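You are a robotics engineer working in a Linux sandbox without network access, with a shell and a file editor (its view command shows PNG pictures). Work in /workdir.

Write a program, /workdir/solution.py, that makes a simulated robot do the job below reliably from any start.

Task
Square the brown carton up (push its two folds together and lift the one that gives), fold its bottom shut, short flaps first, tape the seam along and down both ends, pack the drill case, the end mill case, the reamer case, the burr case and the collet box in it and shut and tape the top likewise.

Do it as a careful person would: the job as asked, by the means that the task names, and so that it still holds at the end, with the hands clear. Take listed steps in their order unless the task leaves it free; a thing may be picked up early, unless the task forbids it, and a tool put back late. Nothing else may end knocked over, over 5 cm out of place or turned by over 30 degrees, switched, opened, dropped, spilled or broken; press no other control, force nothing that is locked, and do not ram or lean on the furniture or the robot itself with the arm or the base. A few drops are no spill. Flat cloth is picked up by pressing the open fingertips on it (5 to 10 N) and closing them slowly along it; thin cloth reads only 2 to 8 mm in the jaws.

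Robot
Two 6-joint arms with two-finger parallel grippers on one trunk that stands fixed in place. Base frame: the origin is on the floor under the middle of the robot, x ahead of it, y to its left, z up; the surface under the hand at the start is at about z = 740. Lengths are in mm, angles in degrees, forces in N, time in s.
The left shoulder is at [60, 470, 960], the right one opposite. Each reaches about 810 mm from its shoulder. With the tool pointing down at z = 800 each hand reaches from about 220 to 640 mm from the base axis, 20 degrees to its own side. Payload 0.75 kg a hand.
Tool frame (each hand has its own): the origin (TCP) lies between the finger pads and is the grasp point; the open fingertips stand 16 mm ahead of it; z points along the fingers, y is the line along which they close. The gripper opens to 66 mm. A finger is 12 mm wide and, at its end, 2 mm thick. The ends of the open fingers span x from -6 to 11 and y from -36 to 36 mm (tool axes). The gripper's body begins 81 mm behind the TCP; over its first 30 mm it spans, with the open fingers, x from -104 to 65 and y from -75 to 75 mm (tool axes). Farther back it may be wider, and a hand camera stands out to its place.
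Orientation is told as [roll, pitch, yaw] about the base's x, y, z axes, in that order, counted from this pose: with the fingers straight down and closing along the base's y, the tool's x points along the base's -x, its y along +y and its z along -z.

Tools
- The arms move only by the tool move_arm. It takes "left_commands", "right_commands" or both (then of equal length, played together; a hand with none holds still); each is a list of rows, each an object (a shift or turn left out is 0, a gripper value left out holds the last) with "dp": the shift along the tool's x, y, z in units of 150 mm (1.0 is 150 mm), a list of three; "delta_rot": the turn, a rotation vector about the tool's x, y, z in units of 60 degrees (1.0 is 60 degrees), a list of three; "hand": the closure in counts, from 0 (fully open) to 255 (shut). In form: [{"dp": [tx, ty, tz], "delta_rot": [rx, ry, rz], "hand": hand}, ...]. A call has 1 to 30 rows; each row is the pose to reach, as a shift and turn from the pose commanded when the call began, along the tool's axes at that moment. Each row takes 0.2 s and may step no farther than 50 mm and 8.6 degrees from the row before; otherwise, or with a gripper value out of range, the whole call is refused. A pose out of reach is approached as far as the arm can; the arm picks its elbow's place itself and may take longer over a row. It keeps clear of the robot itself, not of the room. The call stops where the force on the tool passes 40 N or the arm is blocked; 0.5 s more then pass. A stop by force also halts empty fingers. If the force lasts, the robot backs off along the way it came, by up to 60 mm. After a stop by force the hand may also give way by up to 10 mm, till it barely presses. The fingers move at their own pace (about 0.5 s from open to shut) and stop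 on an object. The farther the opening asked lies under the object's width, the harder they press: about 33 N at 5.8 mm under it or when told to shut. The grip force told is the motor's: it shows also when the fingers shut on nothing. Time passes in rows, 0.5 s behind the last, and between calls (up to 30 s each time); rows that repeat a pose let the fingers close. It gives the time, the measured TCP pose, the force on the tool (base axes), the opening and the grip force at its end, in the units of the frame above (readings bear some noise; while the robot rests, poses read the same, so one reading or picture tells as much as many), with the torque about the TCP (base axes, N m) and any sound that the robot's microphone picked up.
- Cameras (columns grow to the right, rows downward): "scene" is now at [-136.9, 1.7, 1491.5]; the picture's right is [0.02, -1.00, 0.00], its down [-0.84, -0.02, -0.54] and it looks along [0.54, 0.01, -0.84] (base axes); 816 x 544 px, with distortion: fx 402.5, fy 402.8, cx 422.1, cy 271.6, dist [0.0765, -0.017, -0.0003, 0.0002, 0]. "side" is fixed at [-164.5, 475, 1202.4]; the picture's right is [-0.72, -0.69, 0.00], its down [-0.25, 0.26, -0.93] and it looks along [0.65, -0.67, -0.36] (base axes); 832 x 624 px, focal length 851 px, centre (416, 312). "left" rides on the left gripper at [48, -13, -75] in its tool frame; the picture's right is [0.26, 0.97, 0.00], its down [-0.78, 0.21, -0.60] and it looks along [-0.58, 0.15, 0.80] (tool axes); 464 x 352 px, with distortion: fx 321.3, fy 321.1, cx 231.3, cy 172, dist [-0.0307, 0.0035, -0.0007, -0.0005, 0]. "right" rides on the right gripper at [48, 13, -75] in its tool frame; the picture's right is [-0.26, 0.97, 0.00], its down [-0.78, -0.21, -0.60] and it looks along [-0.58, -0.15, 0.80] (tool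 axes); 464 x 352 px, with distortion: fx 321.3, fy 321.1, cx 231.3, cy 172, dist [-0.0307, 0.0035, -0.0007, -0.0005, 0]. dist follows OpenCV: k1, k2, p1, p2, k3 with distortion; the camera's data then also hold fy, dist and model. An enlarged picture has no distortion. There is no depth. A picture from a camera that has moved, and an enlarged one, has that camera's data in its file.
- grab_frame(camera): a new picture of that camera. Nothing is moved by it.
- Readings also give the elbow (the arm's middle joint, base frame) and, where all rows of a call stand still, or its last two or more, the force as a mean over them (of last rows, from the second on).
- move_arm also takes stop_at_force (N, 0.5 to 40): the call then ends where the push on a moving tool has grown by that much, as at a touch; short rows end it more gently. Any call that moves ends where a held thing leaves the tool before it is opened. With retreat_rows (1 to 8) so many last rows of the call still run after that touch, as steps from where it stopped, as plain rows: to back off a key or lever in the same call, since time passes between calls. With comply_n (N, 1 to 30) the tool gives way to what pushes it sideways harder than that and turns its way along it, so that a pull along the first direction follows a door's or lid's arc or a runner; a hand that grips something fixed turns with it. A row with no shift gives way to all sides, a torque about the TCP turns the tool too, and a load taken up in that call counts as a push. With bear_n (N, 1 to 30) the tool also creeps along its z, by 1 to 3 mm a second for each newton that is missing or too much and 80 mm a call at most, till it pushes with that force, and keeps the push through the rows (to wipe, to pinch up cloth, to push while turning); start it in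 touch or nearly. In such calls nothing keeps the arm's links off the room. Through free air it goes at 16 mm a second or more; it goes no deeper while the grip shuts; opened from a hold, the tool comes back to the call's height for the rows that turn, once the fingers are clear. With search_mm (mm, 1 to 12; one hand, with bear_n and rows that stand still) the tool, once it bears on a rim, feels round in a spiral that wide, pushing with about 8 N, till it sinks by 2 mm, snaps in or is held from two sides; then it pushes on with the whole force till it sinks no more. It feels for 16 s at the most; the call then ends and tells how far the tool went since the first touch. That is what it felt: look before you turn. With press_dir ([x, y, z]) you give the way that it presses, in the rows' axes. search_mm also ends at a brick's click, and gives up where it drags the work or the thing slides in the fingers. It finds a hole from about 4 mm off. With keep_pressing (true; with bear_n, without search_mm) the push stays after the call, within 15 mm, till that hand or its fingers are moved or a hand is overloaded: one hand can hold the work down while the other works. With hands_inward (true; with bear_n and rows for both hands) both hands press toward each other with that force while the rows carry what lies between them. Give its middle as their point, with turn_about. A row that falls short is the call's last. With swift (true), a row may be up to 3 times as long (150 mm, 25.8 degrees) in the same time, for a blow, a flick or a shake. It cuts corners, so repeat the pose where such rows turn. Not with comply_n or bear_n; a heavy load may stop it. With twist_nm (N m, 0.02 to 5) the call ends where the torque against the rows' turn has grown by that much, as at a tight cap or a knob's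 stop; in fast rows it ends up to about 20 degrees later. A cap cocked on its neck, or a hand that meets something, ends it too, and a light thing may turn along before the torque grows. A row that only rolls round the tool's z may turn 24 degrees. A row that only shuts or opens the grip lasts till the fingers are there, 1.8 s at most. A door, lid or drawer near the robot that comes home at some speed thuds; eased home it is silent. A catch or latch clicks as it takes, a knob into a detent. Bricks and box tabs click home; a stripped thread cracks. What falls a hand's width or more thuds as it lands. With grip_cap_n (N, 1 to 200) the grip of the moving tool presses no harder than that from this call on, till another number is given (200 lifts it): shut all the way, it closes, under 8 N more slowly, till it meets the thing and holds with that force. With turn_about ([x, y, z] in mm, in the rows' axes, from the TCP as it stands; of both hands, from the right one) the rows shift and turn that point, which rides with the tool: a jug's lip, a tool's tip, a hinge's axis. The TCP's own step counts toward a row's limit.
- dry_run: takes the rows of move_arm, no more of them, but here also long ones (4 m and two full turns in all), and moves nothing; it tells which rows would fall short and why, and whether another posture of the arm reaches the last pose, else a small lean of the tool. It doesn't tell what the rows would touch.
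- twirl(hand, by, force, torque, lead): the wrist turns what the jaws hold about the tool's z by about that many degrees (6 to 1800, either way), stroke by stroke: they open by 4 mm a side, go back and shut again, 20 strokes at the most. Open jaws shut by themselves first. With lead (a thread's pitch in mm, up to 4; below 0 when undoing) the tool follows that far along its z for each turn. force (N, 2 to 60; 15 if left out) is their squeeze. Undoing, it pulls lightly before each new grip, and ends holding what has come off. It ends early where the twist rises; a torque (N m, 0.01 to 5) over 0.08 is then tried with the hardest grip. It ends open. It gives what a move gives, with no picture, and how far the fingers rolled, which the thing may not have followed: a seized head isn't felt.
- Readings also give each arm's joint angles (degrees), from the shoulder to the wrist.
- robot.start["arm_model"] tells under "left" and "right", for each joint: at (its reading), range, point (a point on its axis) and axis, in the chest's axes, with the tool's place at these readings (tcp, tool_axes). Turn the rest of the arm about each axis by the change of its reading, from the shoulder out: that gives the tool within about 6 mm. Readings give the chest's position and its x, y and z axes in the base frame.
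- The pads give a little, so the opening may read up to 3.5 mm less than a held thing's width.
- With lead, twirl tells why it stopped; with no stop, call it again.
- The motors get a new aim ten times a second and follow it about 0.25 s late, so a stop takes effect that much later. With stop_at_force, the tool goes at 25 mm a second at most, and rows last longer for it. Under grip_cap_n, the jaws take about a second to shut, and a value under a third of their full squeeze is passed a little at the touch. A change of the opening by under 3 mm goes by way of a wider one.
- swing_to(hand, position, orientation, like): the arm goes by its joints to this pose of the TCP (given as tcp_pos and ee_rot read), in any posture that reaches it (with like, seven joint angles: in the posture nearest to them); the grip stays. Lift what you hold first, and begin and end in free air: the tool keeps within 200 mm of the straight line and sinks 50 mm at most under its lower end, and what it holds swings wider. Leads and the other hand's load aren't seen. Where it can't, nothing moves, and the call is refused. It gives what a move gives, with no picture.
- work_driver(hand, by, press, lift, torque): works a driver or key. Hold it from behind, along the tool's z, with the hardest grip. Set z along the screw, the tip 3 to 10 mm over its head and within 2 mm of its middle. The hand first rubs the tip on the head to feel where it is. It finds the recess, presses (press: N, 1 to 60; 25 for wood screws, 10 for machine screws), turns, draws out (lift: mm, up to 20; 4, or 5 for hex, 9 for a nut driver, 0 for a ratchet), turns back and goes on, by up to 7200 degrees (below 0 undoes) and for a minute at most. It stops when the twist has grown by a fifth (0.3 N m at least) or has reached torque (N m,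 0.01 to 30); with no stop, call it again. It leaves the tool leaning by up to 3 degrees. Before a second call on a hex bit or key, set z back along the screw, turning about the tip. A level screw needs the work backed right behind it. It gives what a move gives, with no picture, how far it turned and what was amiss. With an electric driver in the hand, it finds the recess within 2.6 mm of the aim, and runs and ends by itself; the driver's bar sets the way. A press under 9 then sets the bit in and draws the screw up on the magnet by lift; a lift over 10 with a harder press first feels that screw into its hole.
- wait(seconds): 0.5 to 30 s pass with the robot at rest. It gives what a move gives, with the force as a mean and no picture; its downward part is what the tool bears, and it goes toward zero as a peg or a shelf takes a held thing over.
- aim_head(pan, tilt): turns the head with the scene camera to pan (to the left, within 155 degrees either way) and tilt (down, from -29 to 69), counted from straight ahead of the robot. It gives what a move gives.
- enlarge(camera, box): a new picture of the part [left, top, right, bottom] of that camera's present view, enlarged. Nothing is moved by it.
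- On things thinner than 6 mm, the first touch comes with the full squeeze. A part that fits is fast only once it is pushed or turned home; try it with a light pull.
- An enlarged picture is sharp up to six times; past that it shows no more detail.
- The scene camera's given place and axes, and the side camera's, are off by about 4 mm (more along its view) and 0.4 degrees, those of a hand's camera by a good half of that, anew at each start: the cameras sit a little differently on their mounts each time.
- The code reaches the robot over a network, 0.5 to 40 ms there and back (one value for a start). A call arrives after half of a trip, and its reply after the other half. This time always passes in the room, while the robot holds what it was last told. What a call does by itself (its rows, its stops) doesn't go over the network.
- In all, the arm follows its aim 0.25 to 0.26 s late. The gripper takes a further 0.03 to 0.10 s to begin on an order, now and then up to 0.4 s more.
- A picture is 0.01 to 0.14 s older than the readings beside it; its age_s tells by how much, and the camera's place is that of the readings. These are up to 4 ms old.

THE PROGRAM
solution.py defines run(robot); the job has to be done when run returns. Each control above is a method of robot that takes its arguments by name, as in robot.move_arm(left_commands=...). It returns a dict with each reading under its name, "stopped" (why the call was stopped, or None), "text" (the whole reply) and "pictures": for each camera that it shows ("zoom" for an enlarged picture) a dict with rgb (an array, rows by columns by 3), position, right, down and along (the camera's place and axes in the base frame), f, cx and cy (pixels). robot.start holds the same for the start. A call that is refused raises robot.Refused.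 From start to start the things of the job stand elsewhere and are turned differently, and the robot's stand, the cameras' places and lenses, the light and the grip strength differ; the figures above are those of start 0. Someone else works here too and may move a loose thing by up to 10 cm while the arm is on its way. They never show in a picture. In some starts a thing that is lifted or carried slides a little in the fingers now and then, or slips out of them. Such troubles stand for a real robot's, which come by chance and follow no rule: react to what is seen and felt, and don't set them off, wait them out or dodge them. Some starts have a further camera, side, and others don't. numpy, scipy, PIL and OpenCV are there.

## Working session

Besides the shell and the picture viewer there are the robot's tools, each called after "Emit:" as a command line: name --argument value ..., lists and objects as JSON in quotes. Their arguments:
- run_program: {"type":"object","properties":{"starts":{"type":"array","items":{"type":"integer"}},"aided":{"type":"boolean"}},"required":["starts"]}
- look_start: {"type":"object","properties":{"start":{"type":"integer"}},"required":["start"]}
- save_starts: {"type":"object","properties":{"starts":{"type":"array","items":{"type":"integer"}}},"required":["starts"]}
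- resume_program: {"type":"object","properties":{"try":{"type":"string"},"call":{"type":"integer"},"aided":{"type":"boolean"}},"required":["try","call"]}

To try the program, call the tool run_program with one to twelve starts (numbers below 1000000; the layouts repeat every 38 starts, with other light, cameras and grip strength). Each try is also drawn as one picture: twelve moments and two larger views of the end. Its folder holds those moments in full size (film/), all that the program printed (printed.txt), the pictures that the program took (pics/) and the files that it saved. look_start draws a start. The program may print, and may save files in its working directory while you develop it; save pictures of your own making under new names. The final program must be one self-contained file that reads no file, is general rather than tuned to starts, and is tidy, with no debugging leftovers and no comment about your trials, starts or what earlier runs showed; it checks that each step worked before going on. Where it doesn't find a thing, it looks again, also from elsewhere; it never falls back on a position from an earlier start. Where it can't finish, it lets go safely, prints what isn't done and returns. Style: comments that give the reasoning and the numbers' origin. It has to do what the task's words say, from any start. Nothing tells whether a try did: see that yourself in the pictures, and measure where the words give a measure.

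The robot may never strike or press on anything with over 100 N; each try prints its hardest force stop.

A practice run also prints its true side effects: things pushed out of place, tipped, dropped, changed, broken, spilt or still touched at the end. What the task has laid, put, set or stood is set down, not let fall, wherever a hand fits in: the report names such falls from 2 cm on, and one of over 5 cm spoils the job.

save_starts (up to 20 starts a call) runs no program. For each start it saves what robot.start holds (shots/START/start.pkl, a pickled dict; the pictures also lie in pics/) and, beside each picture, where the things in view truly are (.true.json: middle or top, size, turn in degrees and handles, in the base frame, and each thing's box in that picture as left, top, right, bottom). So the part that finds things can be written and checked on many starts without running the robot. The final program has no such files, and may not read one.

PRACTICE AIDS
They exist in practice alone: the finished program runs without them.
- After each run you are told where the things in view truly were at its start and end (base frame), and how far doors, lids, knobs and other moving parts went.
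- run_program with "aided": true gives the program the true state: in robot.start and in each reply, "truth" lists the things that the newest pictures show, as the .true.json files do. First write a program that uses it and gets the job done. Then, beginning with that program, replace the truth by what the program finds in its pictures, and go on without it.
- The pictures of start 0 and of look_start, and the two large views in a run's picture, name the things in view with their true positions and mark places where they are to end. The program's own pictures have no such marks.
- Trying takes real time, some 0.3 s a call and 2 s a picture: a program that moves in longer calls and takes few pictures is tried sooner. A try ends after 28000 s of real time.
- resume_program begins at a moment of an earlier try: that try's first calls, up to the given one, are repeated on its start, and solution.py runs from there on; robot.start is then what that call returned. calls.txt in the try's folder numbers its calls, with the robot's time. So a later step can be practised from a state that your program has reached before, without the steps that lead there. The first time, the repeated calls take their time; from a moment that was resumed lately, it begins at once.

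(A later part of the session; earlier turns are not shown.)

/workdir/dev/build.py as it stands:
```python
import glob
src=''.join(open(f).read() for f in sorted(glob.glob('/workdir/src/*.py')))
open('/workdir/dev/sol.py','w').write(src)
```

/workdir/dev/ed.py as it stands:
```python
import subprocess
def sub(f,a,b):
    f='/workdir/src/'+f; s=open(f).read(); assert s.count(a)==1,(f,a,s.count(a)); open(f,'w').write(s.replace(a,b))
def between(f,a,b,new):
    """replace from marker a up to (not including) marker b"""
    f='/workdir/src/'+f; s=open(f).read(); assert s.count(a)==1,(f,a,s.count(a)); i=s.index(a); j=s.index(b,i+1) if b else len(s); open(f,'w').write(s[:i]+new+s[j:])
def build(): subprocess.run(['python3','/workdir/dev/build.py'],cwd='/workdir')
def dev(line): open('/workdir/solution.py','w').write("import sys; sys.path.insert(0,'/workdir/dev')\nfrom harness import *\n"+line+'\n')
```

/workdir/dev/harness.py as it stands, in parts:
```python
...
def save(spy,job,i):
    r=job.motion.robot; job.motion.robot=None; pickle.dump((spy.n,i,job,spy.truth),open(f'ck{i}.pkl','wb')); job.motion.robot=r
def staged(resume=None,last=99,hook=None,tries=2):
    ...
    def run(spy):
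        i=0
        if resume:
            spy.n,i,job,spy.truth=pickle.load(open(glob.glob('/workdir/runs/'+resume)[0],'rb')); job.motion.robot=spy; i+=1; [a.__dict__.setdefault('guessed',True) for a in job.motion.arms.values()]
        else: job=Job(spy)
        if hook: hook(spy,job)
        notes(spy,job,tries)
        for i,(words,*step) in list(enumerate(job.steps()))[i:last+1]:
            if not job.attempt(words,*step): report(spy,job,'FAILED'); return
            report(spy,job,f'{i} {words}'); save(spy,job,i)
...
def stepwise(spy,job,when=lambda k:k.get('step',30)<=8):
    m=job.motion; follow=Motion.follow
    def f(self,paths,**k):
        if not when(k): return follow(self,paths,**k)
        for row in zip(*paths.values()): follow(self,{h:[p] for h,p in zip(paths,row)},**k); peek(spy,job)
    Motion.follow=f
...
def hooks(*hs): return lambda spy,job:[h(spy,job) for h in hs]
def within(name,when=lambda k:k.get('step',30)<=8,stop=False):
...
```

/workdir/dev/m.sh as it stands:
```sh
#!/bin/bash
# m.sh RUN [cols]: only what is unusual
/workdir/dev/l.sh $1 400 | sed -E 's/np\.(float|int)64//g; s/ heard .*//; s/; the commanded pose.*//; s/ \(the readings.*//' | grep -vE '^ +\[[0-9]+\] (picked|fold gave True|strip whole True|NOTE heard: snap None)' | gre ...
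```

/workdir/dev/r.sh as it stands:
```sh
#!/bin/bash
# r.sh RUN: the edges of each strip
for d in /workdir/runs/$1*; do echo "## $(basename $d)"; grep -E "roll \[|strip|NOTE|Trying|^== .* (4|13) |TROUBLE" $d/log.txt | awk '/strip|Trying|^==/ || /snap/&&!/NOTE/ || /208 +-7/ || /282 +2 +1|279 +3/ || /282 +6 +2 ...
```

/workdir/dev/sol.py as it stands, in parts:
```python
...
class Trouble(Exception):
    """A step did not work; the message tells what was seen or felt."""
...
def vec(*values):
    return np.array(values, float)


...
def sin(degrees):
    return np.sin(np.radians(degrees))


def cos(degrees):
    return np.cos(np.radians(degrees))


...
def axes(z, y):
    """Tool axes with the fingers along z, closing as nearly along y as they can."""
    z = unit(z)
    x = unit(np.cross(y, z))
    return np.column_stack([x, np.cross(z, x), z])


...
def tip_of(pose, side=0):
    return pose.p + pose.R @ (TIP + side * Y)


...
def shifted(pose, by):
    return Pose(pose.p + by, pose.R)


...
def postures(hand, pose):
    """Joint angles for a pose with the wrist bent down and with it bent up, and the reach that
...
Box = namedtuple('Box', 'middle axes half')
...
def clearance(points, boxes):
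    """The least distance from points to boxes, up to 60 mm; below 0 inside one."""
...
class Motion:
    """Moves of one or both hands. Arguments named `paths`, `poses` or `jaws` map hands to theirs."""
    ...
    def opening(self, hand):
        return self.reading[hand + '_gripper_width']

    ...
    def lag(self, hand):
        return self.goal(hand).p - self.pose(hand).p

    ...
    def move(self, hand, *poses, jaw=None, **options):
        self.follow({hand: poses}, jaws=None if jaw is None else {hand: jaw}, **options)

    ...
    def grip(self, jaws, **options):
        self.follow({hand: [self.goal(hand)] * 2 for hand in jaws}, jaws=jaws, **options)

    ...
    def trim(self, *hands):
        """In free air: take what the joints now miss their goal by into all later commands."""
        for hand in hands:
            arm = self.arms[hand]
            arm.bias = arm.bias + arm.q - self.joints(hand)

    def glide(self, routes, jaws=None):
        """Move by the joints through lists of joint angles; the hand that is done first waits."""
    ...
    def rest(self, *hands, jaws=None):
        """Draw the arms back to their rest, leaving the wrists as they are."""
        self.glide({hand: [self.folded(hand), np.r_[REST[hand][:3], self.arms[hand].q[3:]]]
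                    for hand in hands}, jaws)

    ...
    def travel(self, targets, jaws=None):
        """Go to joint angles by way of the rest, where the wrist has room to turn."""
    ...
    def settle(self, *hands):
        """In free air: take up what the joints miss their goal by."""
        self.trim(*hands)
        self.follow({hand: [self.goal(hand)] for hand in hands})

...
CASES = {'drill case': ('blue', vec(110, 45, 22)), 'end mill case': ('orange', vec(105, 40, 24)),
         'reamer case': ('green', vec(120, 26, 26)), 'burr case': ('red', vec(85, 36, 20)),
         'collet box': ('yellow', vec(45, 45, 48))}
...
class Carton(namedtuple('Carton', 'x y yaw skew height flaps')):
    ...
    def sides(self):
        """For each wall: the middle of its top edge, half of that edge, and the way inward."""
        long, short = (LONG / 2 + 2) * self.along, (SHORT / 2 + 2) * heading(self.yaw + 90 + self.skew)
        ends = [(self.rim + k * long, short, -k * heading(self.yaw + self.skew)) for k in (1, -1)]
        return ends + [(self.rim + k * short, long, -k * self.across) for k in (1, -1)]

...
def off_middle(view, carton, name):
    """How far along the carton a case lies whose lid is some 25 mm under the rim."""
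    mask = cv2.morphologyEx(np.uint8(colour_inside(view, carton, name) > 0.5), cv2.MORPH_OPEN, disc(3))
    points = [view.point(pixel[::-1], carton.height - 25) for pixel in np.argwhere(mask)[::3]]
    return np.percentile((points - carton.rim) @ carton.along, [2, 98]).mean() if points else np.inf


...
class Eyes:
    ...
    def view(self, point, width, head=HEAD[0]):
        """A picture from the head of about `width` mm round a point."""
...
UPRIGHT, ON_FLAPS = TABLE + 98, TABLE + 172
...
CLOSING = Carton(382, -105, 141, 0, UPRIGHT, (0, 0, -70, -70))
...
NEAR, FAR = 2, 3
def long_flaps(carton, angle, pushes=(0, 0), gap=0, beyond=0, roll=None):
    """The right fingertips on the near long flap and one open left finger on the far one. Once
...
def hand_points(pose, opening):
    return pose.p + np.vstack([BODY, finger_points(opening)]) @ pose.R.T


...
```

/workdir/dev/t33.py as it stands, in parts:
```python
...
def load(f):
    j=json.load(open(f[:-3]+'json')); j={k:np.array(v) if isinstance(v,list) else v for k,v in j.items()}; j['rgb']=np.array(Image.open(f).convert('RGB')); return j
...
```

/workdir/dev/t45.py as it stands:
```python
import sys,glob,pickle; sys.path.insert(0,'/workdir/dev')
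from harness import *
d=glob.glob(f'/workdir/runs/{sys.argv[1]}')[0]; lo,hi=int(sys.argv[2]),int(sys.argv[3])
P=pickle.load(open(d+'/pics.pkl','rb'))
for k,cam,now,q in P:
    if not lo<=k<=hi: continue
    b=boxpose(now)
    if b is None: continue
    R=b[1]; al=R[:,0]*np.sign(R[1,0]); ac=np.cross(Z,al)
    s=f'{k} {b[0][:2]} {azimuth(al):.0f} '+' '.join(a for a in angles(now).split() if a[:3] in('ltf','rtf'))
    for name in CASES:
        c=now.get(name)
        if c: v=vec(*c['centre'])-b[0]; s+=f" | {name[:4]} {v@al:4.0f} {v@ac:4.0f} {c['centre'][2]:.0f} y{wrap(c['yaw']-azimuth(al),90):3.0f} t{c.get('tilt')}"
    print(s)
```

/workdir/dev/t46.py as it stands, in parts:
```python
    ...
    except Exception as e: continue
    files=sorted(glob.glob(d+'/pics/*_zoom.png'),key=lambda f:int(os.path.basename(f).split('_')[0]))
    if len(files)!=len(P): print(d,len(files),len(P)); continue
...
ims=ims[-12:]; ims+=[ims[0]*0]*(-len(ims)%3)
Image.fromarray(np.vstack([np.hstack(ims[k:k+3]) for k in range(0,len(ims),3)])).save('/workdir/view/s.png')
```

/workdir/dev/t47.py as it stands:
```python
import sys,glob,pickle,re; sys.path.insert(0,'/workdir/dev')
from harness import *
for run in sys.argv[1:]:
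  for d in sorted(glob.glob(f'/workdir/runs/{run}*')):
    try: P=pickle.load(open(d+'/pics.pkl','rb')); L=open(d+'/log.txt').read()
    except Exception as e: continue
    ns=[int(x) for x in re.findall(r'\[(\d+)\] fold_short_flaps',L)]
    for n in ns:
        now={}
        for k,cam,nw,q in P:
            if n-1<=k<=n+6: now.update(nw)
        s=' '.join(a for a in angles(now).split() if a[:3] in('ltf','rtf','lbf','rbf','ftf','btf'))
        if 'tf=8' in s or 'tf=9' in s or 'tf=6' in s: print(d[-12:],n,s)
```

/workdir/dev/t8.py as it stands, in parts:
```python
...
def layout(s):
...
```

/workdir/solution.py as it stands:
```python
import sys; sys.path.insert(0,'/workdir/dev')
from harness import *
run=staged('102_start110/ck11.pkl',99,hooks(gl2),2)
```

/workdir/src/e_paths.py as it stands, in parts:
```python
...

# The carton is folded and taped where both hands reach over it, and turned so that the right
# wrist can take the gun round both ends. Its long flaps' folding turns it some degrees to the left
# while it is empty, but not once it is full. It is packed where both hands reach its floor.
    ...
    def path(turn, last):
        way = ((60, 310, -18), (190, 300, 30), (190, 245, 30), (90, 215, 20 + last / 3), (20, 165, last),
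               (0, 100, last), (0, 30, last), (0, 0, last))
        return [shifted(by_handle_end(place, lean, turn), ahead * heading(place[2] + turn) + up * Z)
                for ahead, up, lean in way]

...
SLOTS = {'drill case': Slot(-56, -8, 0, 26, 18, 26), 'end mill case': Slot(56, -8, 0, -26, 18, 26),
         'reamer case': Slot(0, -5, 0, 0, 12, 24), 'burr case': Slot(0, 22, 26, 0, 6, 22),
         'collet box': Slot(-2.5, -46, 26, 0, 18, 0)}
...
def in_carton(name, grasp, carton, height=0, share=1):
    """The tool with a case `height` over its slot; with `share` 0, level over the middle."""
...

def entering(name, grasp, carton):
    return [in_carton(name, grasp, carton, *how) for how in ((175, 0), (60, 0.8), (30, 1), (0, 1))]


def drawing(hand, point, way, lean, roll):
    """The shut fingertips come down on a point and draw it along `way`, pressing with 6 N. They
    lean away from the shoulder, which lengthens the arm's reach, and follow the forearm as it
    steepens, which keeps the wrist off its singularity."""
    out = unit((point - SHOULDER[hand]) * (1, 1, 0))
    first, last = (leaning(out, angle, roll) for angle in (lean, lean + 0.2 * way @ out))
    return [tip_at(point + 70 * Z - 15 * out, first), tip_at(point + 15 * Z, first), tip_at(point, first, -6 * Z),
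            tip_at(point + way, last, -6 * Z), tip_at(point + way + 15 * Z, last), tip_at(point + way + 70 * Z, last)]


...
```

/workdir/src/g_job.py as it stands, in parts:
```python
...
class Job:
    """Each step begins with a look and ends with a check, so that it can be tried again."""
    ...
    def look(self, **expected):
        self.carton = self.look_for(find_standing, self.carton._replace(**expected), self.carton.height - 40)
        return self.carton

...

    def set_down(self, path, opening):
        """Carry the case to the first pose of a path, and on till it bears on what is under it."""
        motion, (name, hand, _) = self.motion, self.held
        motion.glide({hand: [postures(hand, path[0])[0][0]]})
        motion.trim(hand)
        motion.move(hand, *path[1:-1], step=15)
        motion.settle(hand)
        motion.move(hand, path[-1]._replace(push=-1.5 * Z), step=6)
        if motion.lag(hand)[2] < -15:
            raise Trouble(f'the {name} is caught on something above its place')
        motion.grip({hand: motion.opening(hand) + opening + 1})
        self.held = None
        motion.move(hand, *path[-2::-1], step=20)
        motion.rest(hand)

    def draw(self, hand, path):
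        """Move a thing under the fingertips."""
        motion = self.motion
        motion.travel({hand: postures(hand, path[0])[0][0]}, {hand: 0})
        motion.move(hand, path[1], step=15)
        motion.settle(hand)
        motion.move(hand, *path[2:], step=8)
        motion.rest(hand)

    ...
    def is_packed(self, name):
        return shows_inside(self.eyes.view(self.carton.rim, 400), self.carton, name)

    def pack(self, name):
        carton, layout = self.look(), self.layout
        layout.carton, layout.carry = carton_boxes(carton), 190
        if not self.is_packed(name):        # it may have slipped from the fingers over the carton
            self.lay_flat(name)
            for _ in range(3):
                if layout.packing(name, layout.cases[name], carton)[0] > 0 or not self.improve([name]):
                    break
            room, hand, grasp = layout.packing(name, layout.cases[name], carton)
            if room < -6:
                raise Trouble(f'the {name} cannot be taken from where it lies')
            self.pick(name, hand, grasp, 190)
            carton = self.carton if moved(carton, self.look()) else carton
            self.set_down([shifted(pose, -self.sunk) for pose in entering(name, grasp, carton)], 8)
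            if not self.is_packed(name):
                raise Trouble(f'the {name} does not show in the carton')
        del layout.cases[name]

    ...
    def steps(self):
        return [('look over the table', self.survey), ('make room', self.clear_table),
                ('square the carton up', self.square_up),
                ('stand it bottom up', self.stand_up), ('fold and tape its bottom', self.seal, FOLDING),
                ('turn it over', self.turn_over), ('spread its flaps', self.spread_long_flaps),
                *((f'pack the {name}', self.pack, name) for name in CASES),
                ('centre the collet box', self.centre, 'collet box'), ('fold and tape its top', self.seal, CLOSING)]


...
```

```bash
cd /workdir/dev; grep -h "picked collet" ../runs/{08,09,10}*/log.txt | awk '{print $5}' | sort | uniq -c; python3 - <<'EOF'
from ed import *
between('g_job.py','    def set_down(self, path, opening):','    def draw(self, hand, path):','''    def lower(self, hand, path):
        """Go to the first pose of a path, and on till what is held bears on what is under it."""
        motion = self.motion
        motion.glide({hand: [postures(hand, path[0])[0][0]]})
        motion.trim(hand)
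        motion.move(hand, *path[1:-1], step=15)
        motion.settle(hand)
        motion.move(hand, path[-1]._replace(push=-1.5 * Z), step=6)
        if motion.lag(hand)[2] < -15:
            raise Trouble(f'the {hand} hand is caught on something above its place')

    def let_go(self, hand, path, opening):
        self.motion.grip({hand: self.motion.opening(hand) + opening + 1})
        self.held = None
        self.motion.move(hand, *path[-2::-1], step=20)
        self.motion.rest(hand)

    def set_down(self, path, opening):
        hand = self.held[1]
        self.lower(hand, path)
        self.let_go(hand, path, opening)

''')
between('g_job.py','''            self.set_down([shifted(pose, -self.sunk) for pose in entering''','    # The carton\n','''            path = [shifted(in_carton(name, grasp, carton, *how), -self.sunk)
                    for how in ((175, 0), (60, 0.8), (30, 1), (0, 1))]
            self.set_down(path, 8)
            if not self.is_packed(name):
                raise Trouble(f'the {name} does not show in the carton')
            if SLOTS[name].rest + CASES[name][1][2] > 60:
                self.centre(name, hand, path)
        del layout.cases[name]

    def centre(self, name, hand, path):
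        """The short flaps' ends pass a case that stands this high by only 5 mm a side. So it is
        taken again where the hand left it, if need be, and set over."""
        motion, carton = self.motion, self.look()
        off = off_middle(self.eyes.view(carton.rim, 400), carton, name)
        if 3.5 < abs(off) < 10:
            better = [shifted(pose, -off * carton.along) for pose in path]
            motion.travel({hand: postures(hand, path[0])[0][0]}, {hand: 66})
            self.lower(hand, path)
            motion.grip({hand: 0}, grip_cap_n=200)
            motion.move(hand, shifted(path[-1], 8 * Z), shifted(better[-1], 8 * Z),
                        better[-1]._replace(push=-1.5 * Z), step=3)
            self.let_go(hand, better, 8)

''')
between('e_paths.py','def entering(','def drawing(hand, point','')
sub('g_job.py',"('centre the collet box', self.centre, 'collet box'), ('fold and","('fold and")
build()
s=open('harness.py').read()
s+='''
def skewslot(d):
    def hook(spy,job): sol.SLOTS['collet box']=sol.SLOTS['collet box']._replace(along=d)
    return hook
'''
open('harness.py','w').write(s)
dev("run=staged('102_start110/ck10.pkl',99,hooks(gl2,skewslot(3)),2)")
EOF
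sed -i 's/(0|2|3|5|6|7|8|9|10|11|12) /(0|2|3|5|6|7|8|9|10|11) /' m.sh; sed -i 's/(4|13) /(4|12) /' r.sh; grep "== .* 10 pack" ../runs/102_start110/log.txt
```

```text
     28 left
== [418] 10 pack the burr case t=868 cpu=139 heard 
```

Emit:
resume_program --try "102_start110" --call 418 --aided true

```text
start 110: the program ran to its end; ended at 1352 s after 226 calls; force stops 0; side effects: none; picture: runs/107_start110/film.png
truly, at the start (base frame, mm): brown carton middle [416.0, -64.0, 742.0], turned -77.0 degrees; drill case middle [472.0, 144.0, 751.0], turned -87.0 degrees; brown carton inside top [375.0, -74.0, 818.0], turned -77.0 degrees; end mill case middle [502.0, 323.0, 752.0], turned -127.0 degrees; reamer case middle [638.0, 231.0, 753.0], turned 14.0 degrees; burr case middle [320.0, 191.0, 750.0], turned -66.0 degrees; collet box middle [614.0, 320.0, 764.0], turned -37.0 degrees; brown carton left bottom flap middle [330.0, -58.0, 748.0], turned to 0.0 degrees (shut 90.0, open 0.0); brown carton front bottom flap middle [332.0, -84.0, 742.0], turned to 0.0 degrees (shut 90.0, open 0.0); brown carton left wall middle [411.0, -40.0, 748.0], turned to 2.0 degrees (shut 90.0, open 0.0); brown carton back bottom flap middle [366.0, -230.0, 751.0], turned to 0.0 degrees (shut 90.0, open 0.0); brown carton left top flap middle [491.0, -21.0, 748.0], turned to 0.0 degrees (shut 90.0, open 0.0); brown carton back wall middle [450.0, -210.0, 751.0], turned to 178.0 degrees (shut 90.0, open 0.0); brown carton front top flap middle [500.0, -45.0, 742.0], turned to 0.0 degrees (shut 90.0, open 0.0); brown carton back top flap middle [534.0, -191.0, 751.0], turned to 0.0 degrees (shut 90.0, open 0.0)
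truly, at the end (base frame, mm): brown carton middle [457.0, -47.0, 790.0], turned -47.0 degrees; drill case middle [443.0, -133.0, 758.0], turned 44.0 degrees; brown carton inside top [401.0, -99.0, 748.0], turned -47.0 degrees; end mill case middle [367.0, -54.0, 759.0], turned -135.0 degrees; reamer case middle [400.0, -97.0, 756.0], turned -134.0 degrees; burr case middle [377.0, -114.0, 779.0], turned -139.0 degrees; collet box middle [440.0, -69.0, 793.0], turned 43.0 degrees; blue tape gun middle [561.0, -468.0, 769.0], turned 6.0 degrees; brown carton right top flap middle [445.0, -147.0, 834.0], turned to 90.0 degrees (shut 90.0, open 0.0); brown carton back top flap middle [374.0, -128.0, 838.0], turned to 90.0 degrees (shut 90.0, open 0.0); brown carton right wall middle [471.0, -175.0, 790.0], turned to 89.0 degrees (shut 90.0, open 0.0); brown carton back wall middle [346.0, -154.0, 790.0], turned to 91.0 degrees (shut 90.0, open 0.0); brown carton left top flap middle [358.0, -54.0, 834.0], turned to 90.0 degrees (shut 90.0, open 0.0)
truly, parts that move: brown carton left bottom flap turns from 90 (shut) to 0 (open) degrees: 0 at the start, 0 to 159.8 on the way, 89.7 at the end; brown carton front bottom flap turns from 90 (shut) to 0 (open) degrees: 0 at the start, 0 to 90.5 on the way, 90 at the end; brown carton left wall turns from 90 (shut) to 0 (open) degrees: 2 at the start, 2 to 98.2 on the way, 89 at the end; brown carton back bottom flap turns from 90 (shut) to 0 (open) degrees: 0 at the start, 0 to 90.5 on the way, 90 at the end; brown carton left top flap turns from 90 (shut) to 0 (open) degrees: 0 at the start, 0 to 145.2 on the way, 90 at the end; brown carton back wall turns from 90 (shut) to 0 (open) degrees: 178 at the start, 81.8 to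 178 on the way, 91 at the end; brown carton front top flap turns from 90 (shut) to 0 (open) degrees: 0 at the start, -119.6 to 90.3 on the way, 90.3 at the end; brown carton back top flap turns from 90 (shut) to 0 (open) degrees: 0 at the start, -128.3 to 90.8 on the way, 90 at the end
```

```bash
cd /workdir; grep -v " roll \[" runs/107_start110/log.txt | cut -c1-200; python3 dev/t45.py 107_start110 436 500 | sed 's/| dril.*| ream/| ream/'; python3 dev/t47.py 107
```

```text
  [430] picked collet box left (np.int64(180), np.int64(18), np.int64(0), np.int64(0)) [614.7 319.9 142.9   0. ] true [614.0, 320.0, 764.0] w 44.6 sunk 0.6
  [451] centred; off -3.5 [401.0, -6.0, 793.0] 0
== [453] 11 pack the collet box t=933 cpu=15 heard 
    [427.0, 0.0, 790.0] -88.0 90 ltf=0
  [488] fold_short_flaps [430.0, -46.0, 790.0] -40.0 90 btf=-73.3 bw=91 rtf=90 rw=89 m18
  at seal:2322 > f:101 > fold_long_flaps:2116
Trying to fold and tape its top: the left fingers do not keep both long flaps down.
== [523] TROUBLE t=1139 cpu=50 heard 
    [450.0, -48.0, 790.0] -46.0 90 bbf=90 btf=90.8 bw=91 fbf=90 ftf=28 lbf=89.7 ltf=96.5 lw=89 rtf=100.2
    true [ 396.1 -102.6  789.9] yaw -45.7 up [ 0. -0.  1.] th 89.0 | seen [ 394.7 -100.7  134.9    0.5  838.    90.    90.    90.    90. ]
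  [548] fold_long_flaps [457.0, -48.0, 790.0] -47.0 90 bbf=90 btf=90.3 bw=91 fbf=90 ftf=90.3 lbf=89.7 ltf=90 lw=89 rtf=90 m2
  [562] grip [-57.6 -17.5  -6.4] 53
  [567] NOTE heard: rip, snap, rip None
  [622] NOTE heard: rip, snap, rip None
  [623] strip whole True
  [625] NOTE heard: snap None
== [644] 12 fold and tape its top t=1352 cpu=86 heard ard: ripheard: ripheard: rip, snap, ripheard: ripheard: snap
    [457.0, -47.0, 790.0] -47.0 90 btf=90 bw=91 ltf=90 rtf=90 rw=89
    true [ 401.5 -100.5  789.6] yaw -47.0 up [0. 0. 1.] th 89.0 | seen [400.4 -98.3 133.1   0.4 838.   90.   90.   90.   90. ]
460 [350.5  -4. ] 92 ltf=0 rtf=-0 | ream    4   -2 757 y  3 t0 | burr    8   26 780 y -2 t0 | coll   -4  -50 793 y  0 t0
469 [ 382.2 -107.5] 140 rtf=-0 | ream    3   -3 756 y  3 t0 | burr    7   26 779 y -2 t0 | coll   -4  -51 793 y -0 t0
470 [ 382.2 -107.5] 140 rtf=-0 | ream    3   -3 756 y  3 t0 | burr    7   26 779 y -2 t0 | coll   -4  -51 793 y -0 t0
475 [ 382.5 -107.5] 140 ltf=0 rtf=-0 | ream    4   -2 756 y  3 t0 | burr    7   26 779 y -2 t0 | coll   -4  -51 793 y -0 t0
487 [ 381.6 -105.4] 140 rtf=90 | ream    4   -2 756 y  3 t0 | burr    7   27 779 y -2 t0 | coll   -4  -51 793 y  0 t0
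488 [ 381.6 -105.4] 140 rtf=90 | ream    4   -2 756 y  3 t0 | burr    7   27 779 y -2 t0 | coll   -4  -51 793 y  0 t0
489 [ 381.6 -105.4] 140 rtf=90 | ream    4   -2 756 y  3 t0 | burr    7   27 779 y -2 t0 | coll   -4  -51 793 y  0 t0
492 [ 381.7 -105.5] 140 ltf=88.1 rtf=90 | ream    4   -2 756 y  3 t0 | burr    7   26 779 y -2 t0 | coll   -3  -51 793 y  0 t0
107_start110 488 btf=-73.3 ftf=-67.6 ltf=88.1 rtf=90
```

```bash
cd /workdir/dev; python3 - <<'EOF'
from ed import *
dev("run=staged('102_start110/ck10.pkl',99,hooks(within('fold_long_flaps',lambda k:True,stop=True),skewslot(3)),0)")
EOF
```

```text
(no output)
```

Emit:
resume_program --try "102_start110" --call 418 --aided true

```text
start 110: the program ran to its end; ended at 1140 s after 130 calls; force stops 0; side effects: pk carton back top is still touched; pk carton front top is still touched; picture: runs/108_start110/film.png
truly, at the start (base frame, mm): brown carton middle [416.0, -64.0, 742.0], turned -77.0 degrees; drill case middle [472.0, 144.0, 751.0], turned -87.0 degrees; brown carton inside top [375.0, -74.0, 818.0], turned -77.0 degrees; end mill case middle [502.0, 323.0, 752.0], turned -127.0 degrees; reamer case middle [638.0, 231.0, 753.0], turned 14.0 degrees; burr case middle [320.0, 191.0, 750.0], turned -66.0 degrees; collet box middle [614.0, 320.0, 764.0], turned -37.0 degrees; brown carton left bottom flap middle [330.0, -58.0, 748.0], turned to 0.0 degrees (shut 90.0, open 0.0); brown carton front bottom flap middle [332.0, -84.0, 742.0], turned to 0.0 degrees (shut 90.0, open 0.0); brown carton left wall middle [411.0, -40.0, 748.0], turned to 2.0 degrees (shut 90.0, open 0.0); brown carton back bottom flap middle [366.0, -230.0, 751.0], turned to 0.0 degrees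 (shut 90.0, open 0.0); brown carton left top flap middle [491.0, -21.0, 748.0], turned to 0.0 degrees (shut 90.0, open 0.0); brown carton back wall middle [450.0, -210.0, 751.0], turned to 178.0 degrees (shut 90.0, open 0.0); brown carton front top flap middle [500.0, -45.0, 742.0], turned to 0.0 degrees (shut 90.0, open 0.0); brown carton back top flap middle [534.0, -191.0, 751.0], turned to 0.0 degrees (shut 90.0, open 0.0)
truly, at the end (base frame, mm): brown carton middle [433.0, -41.0, 790.0], turned -39.0 degrees; drill case middle [431.0, -128.0, 758.0], turned 51.0 degrees; collet box middle [419.0, -64.0, 793.0], turned 51.0 degrees; brown carton left top flap middle [337.0, -60.0, 834.0], turned to 90.0 degrees (shut 90.0, open 0.0); brown carton back top flap middle [362.0, -132.0, 838.0], turned to 90.0 degrees (shut 90.0, open 0.0); brown carton front top flap middle [409.0, -71.0, 838.0], turned to 90.3 degrees (shut 90.0, open 0.0); brown carton left wall middle [307.0, -37.0, 790.0], turned to 89.0 degrees (shut 90.0, open 0.0); brown carton back wall middle [337.0, -161.0, 790.0], turned to 91.0 degrees (shut 90.0, open 0.0); brown carton left bottom flap middle [337.0, -60.0, 745.0], turned to 89.7 degrees (shut 90.0, open 0.0); brown carton right top flap middle [434.0, -142.0, 834.0], turned to 90.0 degrees (shut 90.0, open 0.0); brown carton back bottom flap middle [362.0, -132.0, 742.0], turned to 90.0 degrees (shut 90.0, open 0.0); brown carton front bottom flap middle [409.0, -71.0, 742.0], turned to 90.0 degrees (shut 90.0, open 0.0); brown carton right wall middle [464.0, -166.0, 790.0], turned to 89.0 degrees (shut 90.0, open 0.0); leaflet middle [759.0, -80.0, 873.0], turned -107.0 degrees
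truly, parts that move: brown carton left bottom flap turns from 90 (shut) to 0 (open) degrees: 0 at the start, 0 to 89.9 on the way, 89.7 at the end; brown carton front bottom flap turns from 90 (shut) to 0 (open) degrees: 0 at the start, 0 to 90.2 on the way, 90 at the end; brown carton left wall turns from 90 (shut) to 0 (open) degrees: 2 at the start, 2 to 89.1 on the way, 89 at the end; brown carton back bottom flap turns from 90 (shut) to 0 (open) degrees: 0 at the start, 0 to 90.2 on the way, 90 at the end; brown carton left top flap turns from 90 (shut) to 0 (open) degrees: 0 at the start, 0 to 145.2 on the way, 90 at the end; brown carton back wall turns from 90 (shut) to 0 (open) degrees: 178 at the start, 90.9 to 178 on the way, 91 at the end; brown carton front top flap turns from 90 (shut) to 0 (open) degrees: 0 at the start, -86.1 to 90.3 on the way, 90.3 at the end; brown carton back top flap turns from 90 (shut) to 0 (open) degrees: 0 at the start, -73.5 to 90.3 on the way, 90 at the end
```

```bash
cd /workdir; grep -v " roll \[" runs/108_start110/log.txt | sed 's/bbf=[^ ]* //; s/fbf=[^ ]* //; s/lbf=[^ ]* //;s/rbf=[^ ]* //' | cut -c1-200
```

```text
  [430] picked collet box left (np.int64(180), np.int64(18), np.int64(0), np.int64(0)) [613.9 320.4 142.2   0. ] true [614.0, 320.0, 764.0] w 44.6 sunk 0.3
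  [451] centred; off -1.5 [401.0, -5.0, 793.0] 0
== [453] 11 pack the collet box t=932 cpu=14 heard 
    [428.0, -1.0, 790.0] -88.0 90 ltf=0
  [488] fold_short_flaps [431.0, -47.0, 790.0] -40.0 90 btf=-73.3 bw=91 rtf=90 rw=89 m18
[494]  btf=-73.5 ftf=-86.1 ltf=88.1 rtf=89.9 box [-2.1  0.7 -0.1] 0 0 lag [-1.7 -1.2 -1.2] [-0.8 -1.3  0.3] F 0 0
[496]  btf=-66.5 ftf=-67.8 ltf=88.1 rtf=89.9 box [-1.3 -4.7 -0.1] 1 0 lag [-3.5 -2.1  9.8] [ 0.7 -2.3  0.4] F 0 0
[498]  btf=-62.9 ftf=-67.8 ltf=88.1 rtf=89.9 box [-1.2 -5.5 -0.1] 1 0 lag [-1.8  1.1  3.5] [-0.1  0.2 -0.6] F 0 0
[500]  btf=-59.1 ftf=-61.1 ltf=88.1 rtf=89.9 box [-1.1 -5.5 -0.2] 1 0 lag [ 3.6  0.9 -9.4] [-0.1  3.2 -1. ] F 4 4
[502]  btf=-54.9 ftf=-60.1 ltf=88.1 rtf=89.9 box [-1.1 -5.5 -0.2] 1 0 lag [ 1.6  2.1 -1.8] [ 0.6  4.5 -2. ] F 1 4
[504]  btf=-51.5 ftf=-55.8 ltf=88.1 rtf=89.9 box [-1.1 -5.5 -0.2] 1 0 lag [1.1 3.9 1.4] [-0.3  3.  -1.4] F 1 2
[506]  btf=-46.3 ftf=-46.8 ltf=88.1 rtf=89.9 box [-1.1 -5.5 -0.2] 1 0 lag [ 0.8  2.8 -1. ] [-0.4  2.4 -0.5] F 2 1
[508]  btf=-39.6 ftf=-38.2 ltf=88.1 rtf=89.9 box [-1.1 -5.5 -0.2] 1 0 lag [ 1.   1.8 -0.4] [-0.3  2.2  0.6] F 2 1
[510]  btf=-32.1 ftf=-30.6 ltf=88.1 rtf=89.9 box [-1.1 -5.5 -0.2] 1 0 lag [0.5 2.6 0.5] [-0.5  1.9 -0.1] F 2 1
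[512]  btf=-24.7 ftf=-19.3 ltf=88.1 rtf=89.9 box [-1.1 -5.5 -0.2] 1 0 lag [0.5 2.  1.6] [-0.1  2.   0.8] F 2 1
[514]  btf=-17 ftf=-7.8 ltf=88.1 rtf=89.9 box [-1.1 -5.5 -0.2] 1 0 lag [0.7 0.9 0.1] [-0.2  1.9  0.7] F 3 1
[516]  btf=-8.1 ftf=3.2 ltf=88.1 rtf=89.9 box [-1.1 -5.5 -0.2] 1 0 lag [ 0.6  0.  -2. ] [-0.4  2.5 -1.7] F 3 1
[518]  btf=1.9 ftf=11.6 ltf=88.1 rtf=89.9 box [-1.1 -5.6 -0.1] 1 0 lag [ 0.8  1.2 -0.8] [-1.1  2.3 -1.7] F 3 1
[520]  btf=11.1 ftf=20.3 ltf=88.1 rtf=89.9 box [-1.1 -5.6 -0.1] 1 0 lag [ 0.4 -0.6 -5.7] [-1.6  2.2 -1.9] F 3 1
[522]  btf=20.9 ftf=28.1 ltf=88.1 rtf=89.9 box [-1.1 -5.6 -0.1] 1 0 lag [ 0.3 -1.6 -8.9] [-2.4  1.9 -1.8] F 3 1
[524]  btf=30.6 ftf=36 ltf=88.1 rtf=89.9 box [-1.1 -5.6 -0.1] 1 0 lag [ 0.5  0.1 -7.6] [-2.2  2.1 -1.9] F 3 1
[526]  btf=39.7 ftf=44.1 ltf=88.1 rtf=89.9 box [-1.1 -5.6 -0.1] 1 0 lag [ 0.3 -0.3 -7.6] [-4.   1.7 -2.6] F 4 1
[528]  btf=49.2 ftf=53.6 ltf=88.1 rtf=89.9 box [-1.1 -5.6 -0.1] 1 0 lag [ 0.5 -2.8 -7.5] [-5.2  2.9 -4.4] F 6 1
[530]  btf=58.2 ftf=63.6 ltf=88.4 rtf=89.9 box [-1.1 -5.6 -0.1] 1 0 lag [-1.5 -4.  -4.7] [-6.9  3.4 -4.9] F 7 1
[532]  btf=67.2 ftf=73.9 ltf=88.9 rtf=89.9 box [-1.1 -5.6 -0.1] 1 0 lag [-3.  -5.7 -1.4] [-7.7  4.2 -6. ] F 7 1
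[534]  btf=76.4 ftf=82.7 ltf=89.3 rtf=89.9 box [-1.1 -5.6 -0.1] 1 0 lag [-3.7 -5.5 -0.3] [-9.2  5.6 -6.7] F 7 2
[536]  btf=89.3 ftf=90.3 ltf=90 rtf=90 box [-1.1 -5.6 -0.1] 1 0 lag [-4.9 -5.1  0.8] [-7.9  3.7 -4.3] F 7 5
[538]  btf=90.1 ftf=90.3 ltf=90 rtf=90 box [-1.1 -5.6 -0.1] 1 0 lag [-4.7 -6.7 -1.3] [-7.6  3.4 -3.5] F 10 5
[540]  btf=90.3 ftf=90.3 ltf=90 rtf=90 box [-1.2 -5.5 -0.1] 1 0 lag [-5.6 -8.  -1.3] [-7.3  3.5 -2.8] F 10 5
[542]  btf=90.3 ftf=90.3 ltf=90 rtf=90 box [-1.2 -5.5 -0.1] 1 0 lag [-6.  -9.9 -2.2] [-7.5  2.9 -2.3] F 10 5
[544]  btf=90.2 ftf=90.3 ltf=90 rtf=90 box [-1.2 -5.5 -0.1] 1 0 lag [-6.3 -9.7 -1.8] [-1.5  3.1  0.3] F 10 0
== [547] STOP t=1138 cpu=51 heard 
    [433.0, -41.0, 790.0] -39.0 90 btf=90 bw=91 ftf=90.3 ltf=90 lw=89 rtf=90
    true [ 385.2 -101.3  789.9] yaw -39.5 up [ 0. -0.  1.] th 89.0 | seen [384.2 -99.7 140.9   0.1 838.   90.   90.   90.   90. ]
== [548] FAILED t=1138 cpu=51 heard 
    [433.0, -41.0, 790.0] -39.0 90 btf=90 bw=91 ftf=90.3 ltf=90 lw=89 rtf=90
    true [ 385.2 -101.3  789.9] yaw -39.5 up [ 0. -0.  1.] th 89.0 | seen [384.2 -99.7 140.9   0.1 838.   90.   90.   90.   90. ]
```

```bash
cd /workdir/dev; cat > t50.py <<'EOF'
import sys,glob,pickle,os; sys.path.insert(0,'/workdir/dev')
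from harness import *
from PIL import Image
d=glob.glob('/workdir/runs/'+sys.argv[1])[0]; P=pickle.load(open(d+'/pics.pkl','rb'))
files=sorted(glob.glob(d+'/pics/*_zoom.png'),key=lambda f:int(os.path.basename(f).split('_')[0]))
assert len(files)==len(P),(len(files),len(P))
ims=[]
for n in map(int,sys.argv[2:]):
    i=[j for j,p in enumerate(P) if p[0]==n][0]
    im=cv2.resize(np.array(Image.open(files[i]).convert('RGB')),(660,440)); cv2.putText(im,str(n),(4,24),0,.8,(255,0,255),2); ims.append(im)
ims+=[ims[0]*0]*(-len(ims)%2)
Image.fromarray(np.vstack([np.hstack(ims[k:k+2]) for k in range(0,len(ims),2)])).save('/workdir/view/s.png')
EOF
python3 t50.py 108_start110 492 494 496 500
```

```text
Traceback (most recent call last):
  File "/workdir/dev/t50.py", line 6, in <module>
    assert len(files)==len(P),(len(files),len(P))
           ^^^^^^^^^^^^^^^^^^
AssertionError: (51, 50)
```

View /workdir/view/s.png

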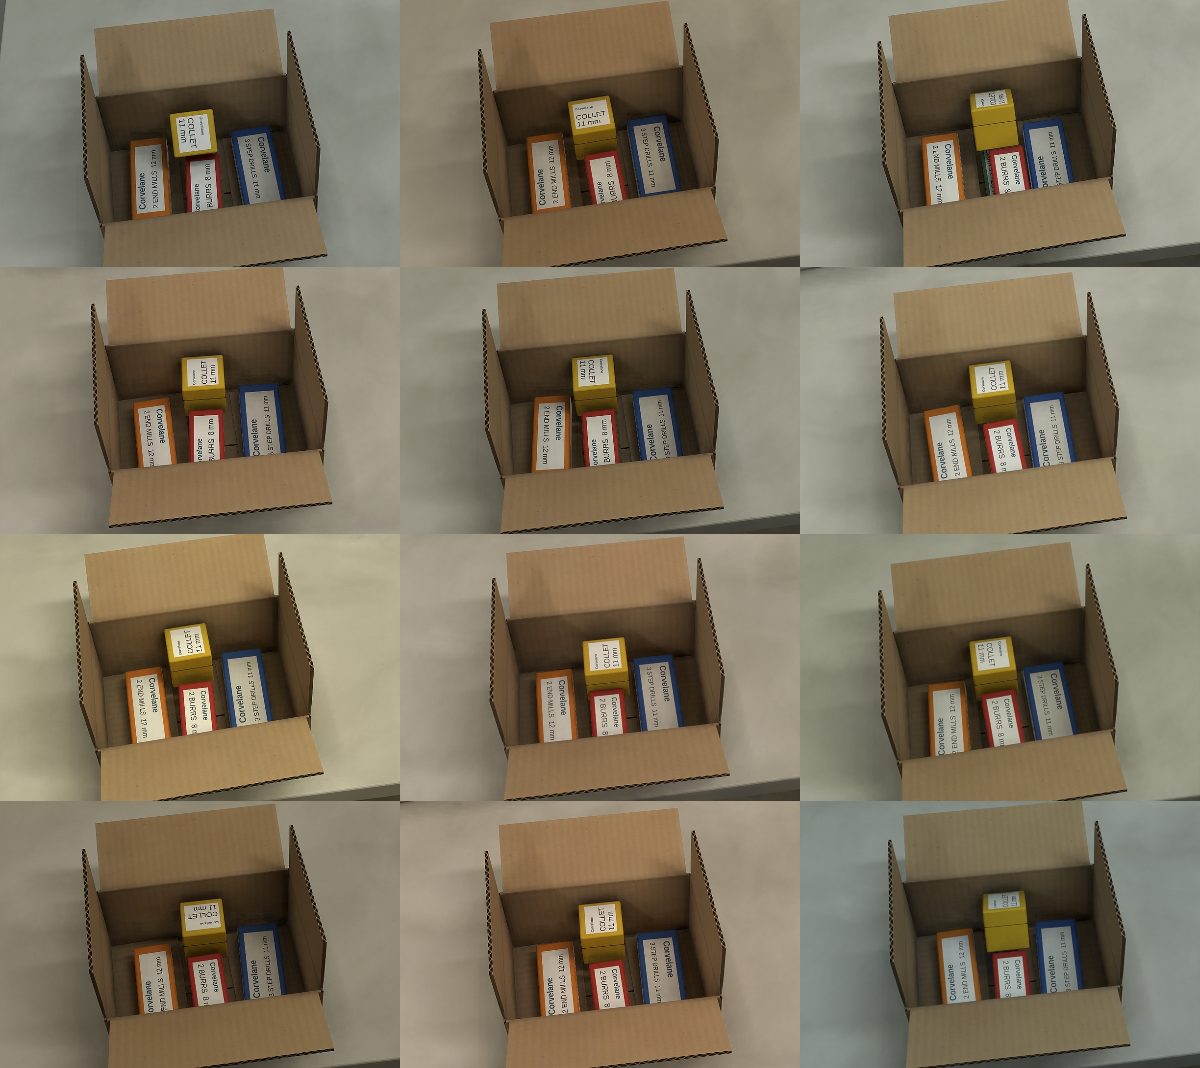

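```bash
cd /workdir/dev; sed -i 's/^assert len(files).*/files=files[-len(P):]/' t50.py; python3 t50.py 108_start110 492 494 496 500
```

```text
(no output)
```

View /workdir/view/s.png

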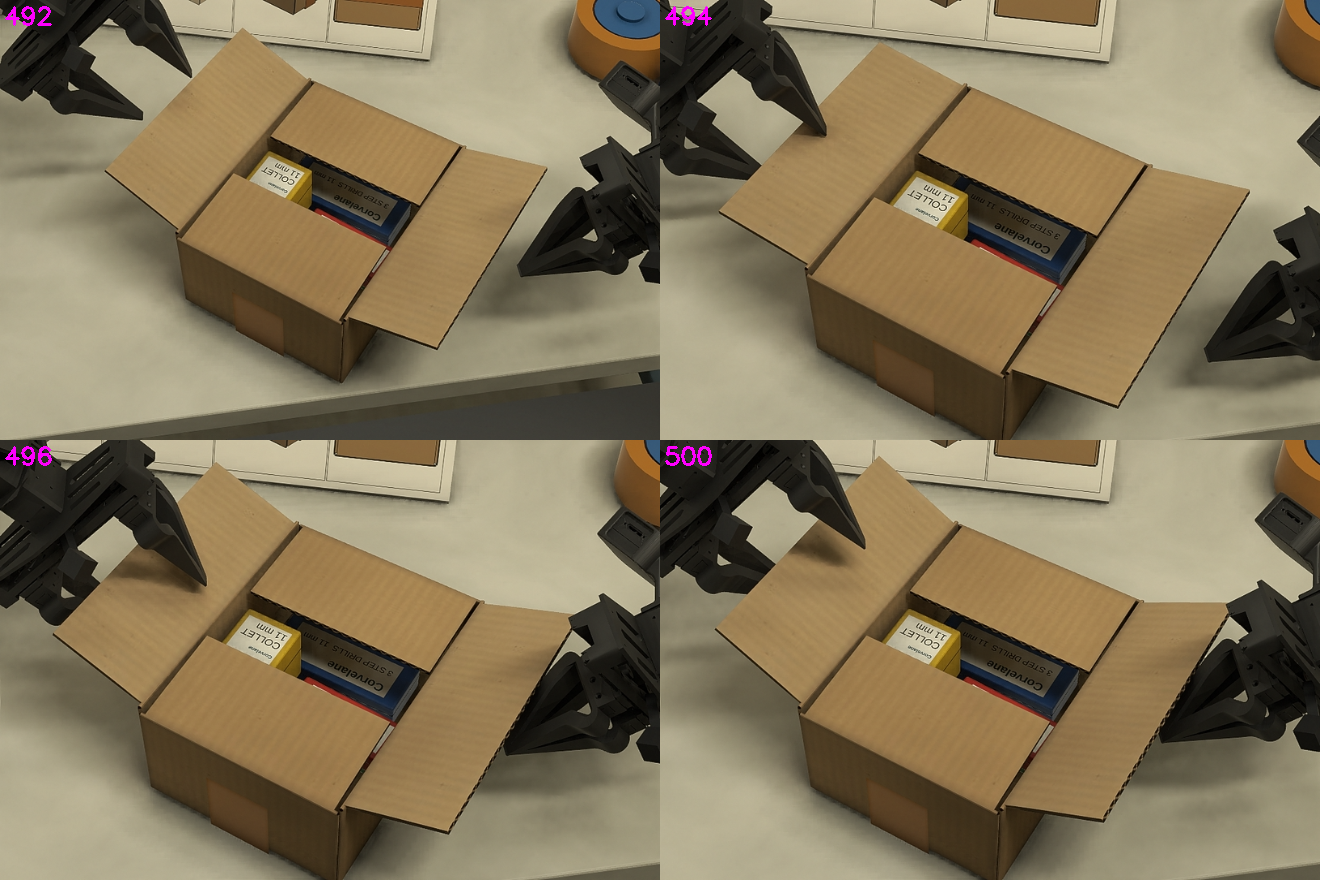

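```bash
cd /workdir/dev; sed -n 299,340p ../src/c_vision.py; cat > t51.py <<'EOF'
import sys; sys.path.insert(0,'/workdir/dev')
from sol import *
np.set_printoptions(precision=0,suppress=True,linewidth=200)
c=CLOSING; F=lambda v:vec(v@c.along,v@c.across,v[2])
def flapbox(side,a,shift=0):
    hinge,_,inward=c.sides[side]; d=Z*cos(a)+inward*sin(a)
    return Box(hinge+inward+37.5*d+shift*c.across,axes(d,c.along),vec(2,100,37.5))
for a in (-98,-90,-70,-50,-30,-10,10,30,40,50,60,70,80,90):
    L,R=long_flaps(c,a); q=[postures(h,p) for h,p in zip(HANDS,(L,R))]
    pl=hand_points(L,60); pr=hand_points(R,0)
    aa=max(a,-73)
    print(a,'L inner',F(tip_of(L,-31)-c.rim),'outer',F(tip_of(L,31)-c.rim),'L-near',[round(clearance(pl,[flapbox(NEAR,aa+d,-6)])) for d in (-10,0,10)],'L-far',round(clearance(pl,[flapbox(FAR,max(a,-67))])),'R-near',round(clearance(pr,[flapbox(NEAR,aa)])),'R-far',[round(clearance(pr,[flapbox(FAR,aa+d,-6)])) for d in (-10,0,10)],q[0][0][0],round(q[0][1]))
EOF
python3 t51.py
```

```text
class Carton(namedtuple('Carton', 'x y yaw skew height flaps')):
    """The standing carton: its middle, the heading of `along`, how far the short walls are off
    square, the rim's height, and the upper flaps' angles inward from upright. These are in the
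    order of `sides`: the short ones of the left and the right hand, the near and the far one."""

    @property
    def rim(self):
        return vec(self.x, self.y, self.height)

    @property
    def along(self):
        return heading(self.yaw)

    @property
    def across(self):
        return heading(self.yaw + 90)

    @property
    def sides(self):
        """For each wall: the middle of its top edge, half of that edge, and the way inward."""
        long, short = (LONG / 2 + 2) * self.along, (SHORT / 2 + 2) * heading(self.yaw + 90 + self.skew)
        ends = [(self.rim + k * long, short, -k * heading(self.yaw + self.skew)) for k in (1, -1)]
        return ends + [(self.rim + k * short, long, -k * self.across) for k in (1, -1)]

    def solids(self):
        middle, half, _ = self.sides[0]
        corners = [self.rim + 1.02 * (i * (middle - self.rim) + j * half) for i in (-1, 1) for j in (-1, 1)]
        body = np.vstack([corners, np.array(corners) + (TABLE - self.height) * Z])
        return [body] + [
            np.array([hinge + 0.98 * i * half + j * length * (Z * cos(angle) + inward * sin(angle))
                      for i in (-1, 1) for j in (0, 1)])
            for (hinge, half, inward), angle, length in zip(self.sides, self.flaps, FLAPS)]

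    def panels(self):
        """The four walls and their flaps, each as a corner and the two edges that leave it."""
        return np.array([(hinge - half, 2 * half, way)
                         for (hinge, half, inward), angle, length in zip(self.sides, self.flaps, FLAPS)
                         for way in ((TABLE - self.height) * Z, length * (Z * cos(angle) + inward * sin(angle)))])

    def edges(self):
        """Ten pieces of each panel's edges: their middles, and their lengths as vectors."""
        corner, a, b = self.panels().transpose(1, 0, 2)[:, :, None]
-98 L inner [  -7. -100.   32.] outer [  25. -133.  -10.] L-near [60, 60, 60] L-far 17 R-near -1 R-far [60, 60, 60] [39. 46. 68. 48. 53. 14.] 72
-90 L inner [  -7. -101.   40.] outer [  25. -134.   -2.] L-near [60, 60, 60] L-far 13 R-near -2 R-far [60, 60, 60] [39. 45. 68. 47. 54. 15.] 72
-70 L inner [ -7. -98.  60.] outer [  25. -131.   18.] L-near [60, 60, 60] L-far -1 R-near -2 R-far [60, 60, 60] [39. 43. 67. 46. 55. 18.] 69
-50 L inner [-12. -94.  77.] outer [  25. -122.   36.] L-near [60, 60, 60] L-far -2 R-near -2 R-far [60, 60, 60] [41. 38. 73. 44. 46. 28.] 84
-30 L inner [-16. -86.  91.] outer [  25. -107.   49.] L-near [60, 60, 60] L-far -1 R-near -2 R-far [60, 60, 60] [45. 34. 77. 39. 38. 41.] 96
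-10 L inner [-19. -75.  98.] outer [ 25. -88.  57.] L-near [60, 60, 60] L-far -1 R-near -1 R-far [60, 60, 60] [49. 32. 79. 27. 30. 61.] 103
10 L inner [-18. -54. 100.] outer [ 25. -68.  57.] L-near [60, 60, 60] L-far -1 R-near -1 R-far [60, 60, 60] [53. 32. 79. 16. 28. 73.] 102
30 L inner [-15. -26.  93.] outer [ 25. -49.  51.] L-near [60, 60, 56] L-far 0 R-near -1 R-far [60, 60, 60] [56. 34. 78. 13. 27. 69.] 99
40 L inner [-12. -15.  86.] outer [ 25. -42.  44.] L-near [47, 43, 44] L-far 0 R-near -2 R-far [60, 60, 60] [57. 34. 78. 12. 26. 66.] 98
50 L inner [-10.  -5.  78.] outer [ 25. -36.  36.] L-near [30, 31, 36] L-far -1 R-near -1 R-far [60, 55, 47] [58. 35. 78. 11. 25. 63.] 99
60 L inner [-7.  3. 68.] outer [ 25. -32.  28.] L-near [19, 29, 28] L-far -1 R-near -1 R-far [51, 43, 38] [58. 36. 78. 10. 23. 60.] 100
70 L inner [-4.  8. 58.] outer [ 25. -30.  19.] L-near [20, 26, 23] L-far -1 R-near -1 R-far [41, 34, 33] [59. 37. 78.  9. 22. 56.] 101
80 L inner [-1. 12. 48.] outer [ 25. -29.  10.] L-near [24, 22, 22] L-far -1 R-near -1 R-far [34, 30, 31] [59. 38. 79.  9. 21. 52.] 103
90 L inner [ 3. 15. 39.] outer [ 25. -30.   2.] L-near [26, 23, 26] L-far -2 R-near -1 R-far [31, 29, 33] [59. 38. 80. 10. 19. 47.] 105
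```

```bash
cd /workdir/dev; python3 - <<'EOF'
from ed import *
sub('g_job.py','''        taken again where the hand left it, if need be, and set over."""''','''        taken again where the hand left it, if need be, and set over; by a little less than it is
        off, since part of that was the joints' friction."""''')
sub('g_job.py',"shifted(pose, -off * carton.along)","shifted(pose, -0.75 * off * carton.along)")
build()
s=open('harness.py').read()
s+='''
def toplog(spy,job):
    g=Job.fold_long_flaps
    def f(self):
        old=Motion.follow
        if self.carton.height==UPRIGHT: stepwise(spy,job,lambda k:True)
        try: g(self)
        finally: Motion.follow=old
    Job.fold_long_flaps=f
'''
open('harness.py','w').write(s)
dev("run=staged(None,99,hooks(toplog),2)")
EOF
```

```text
(no output)
```

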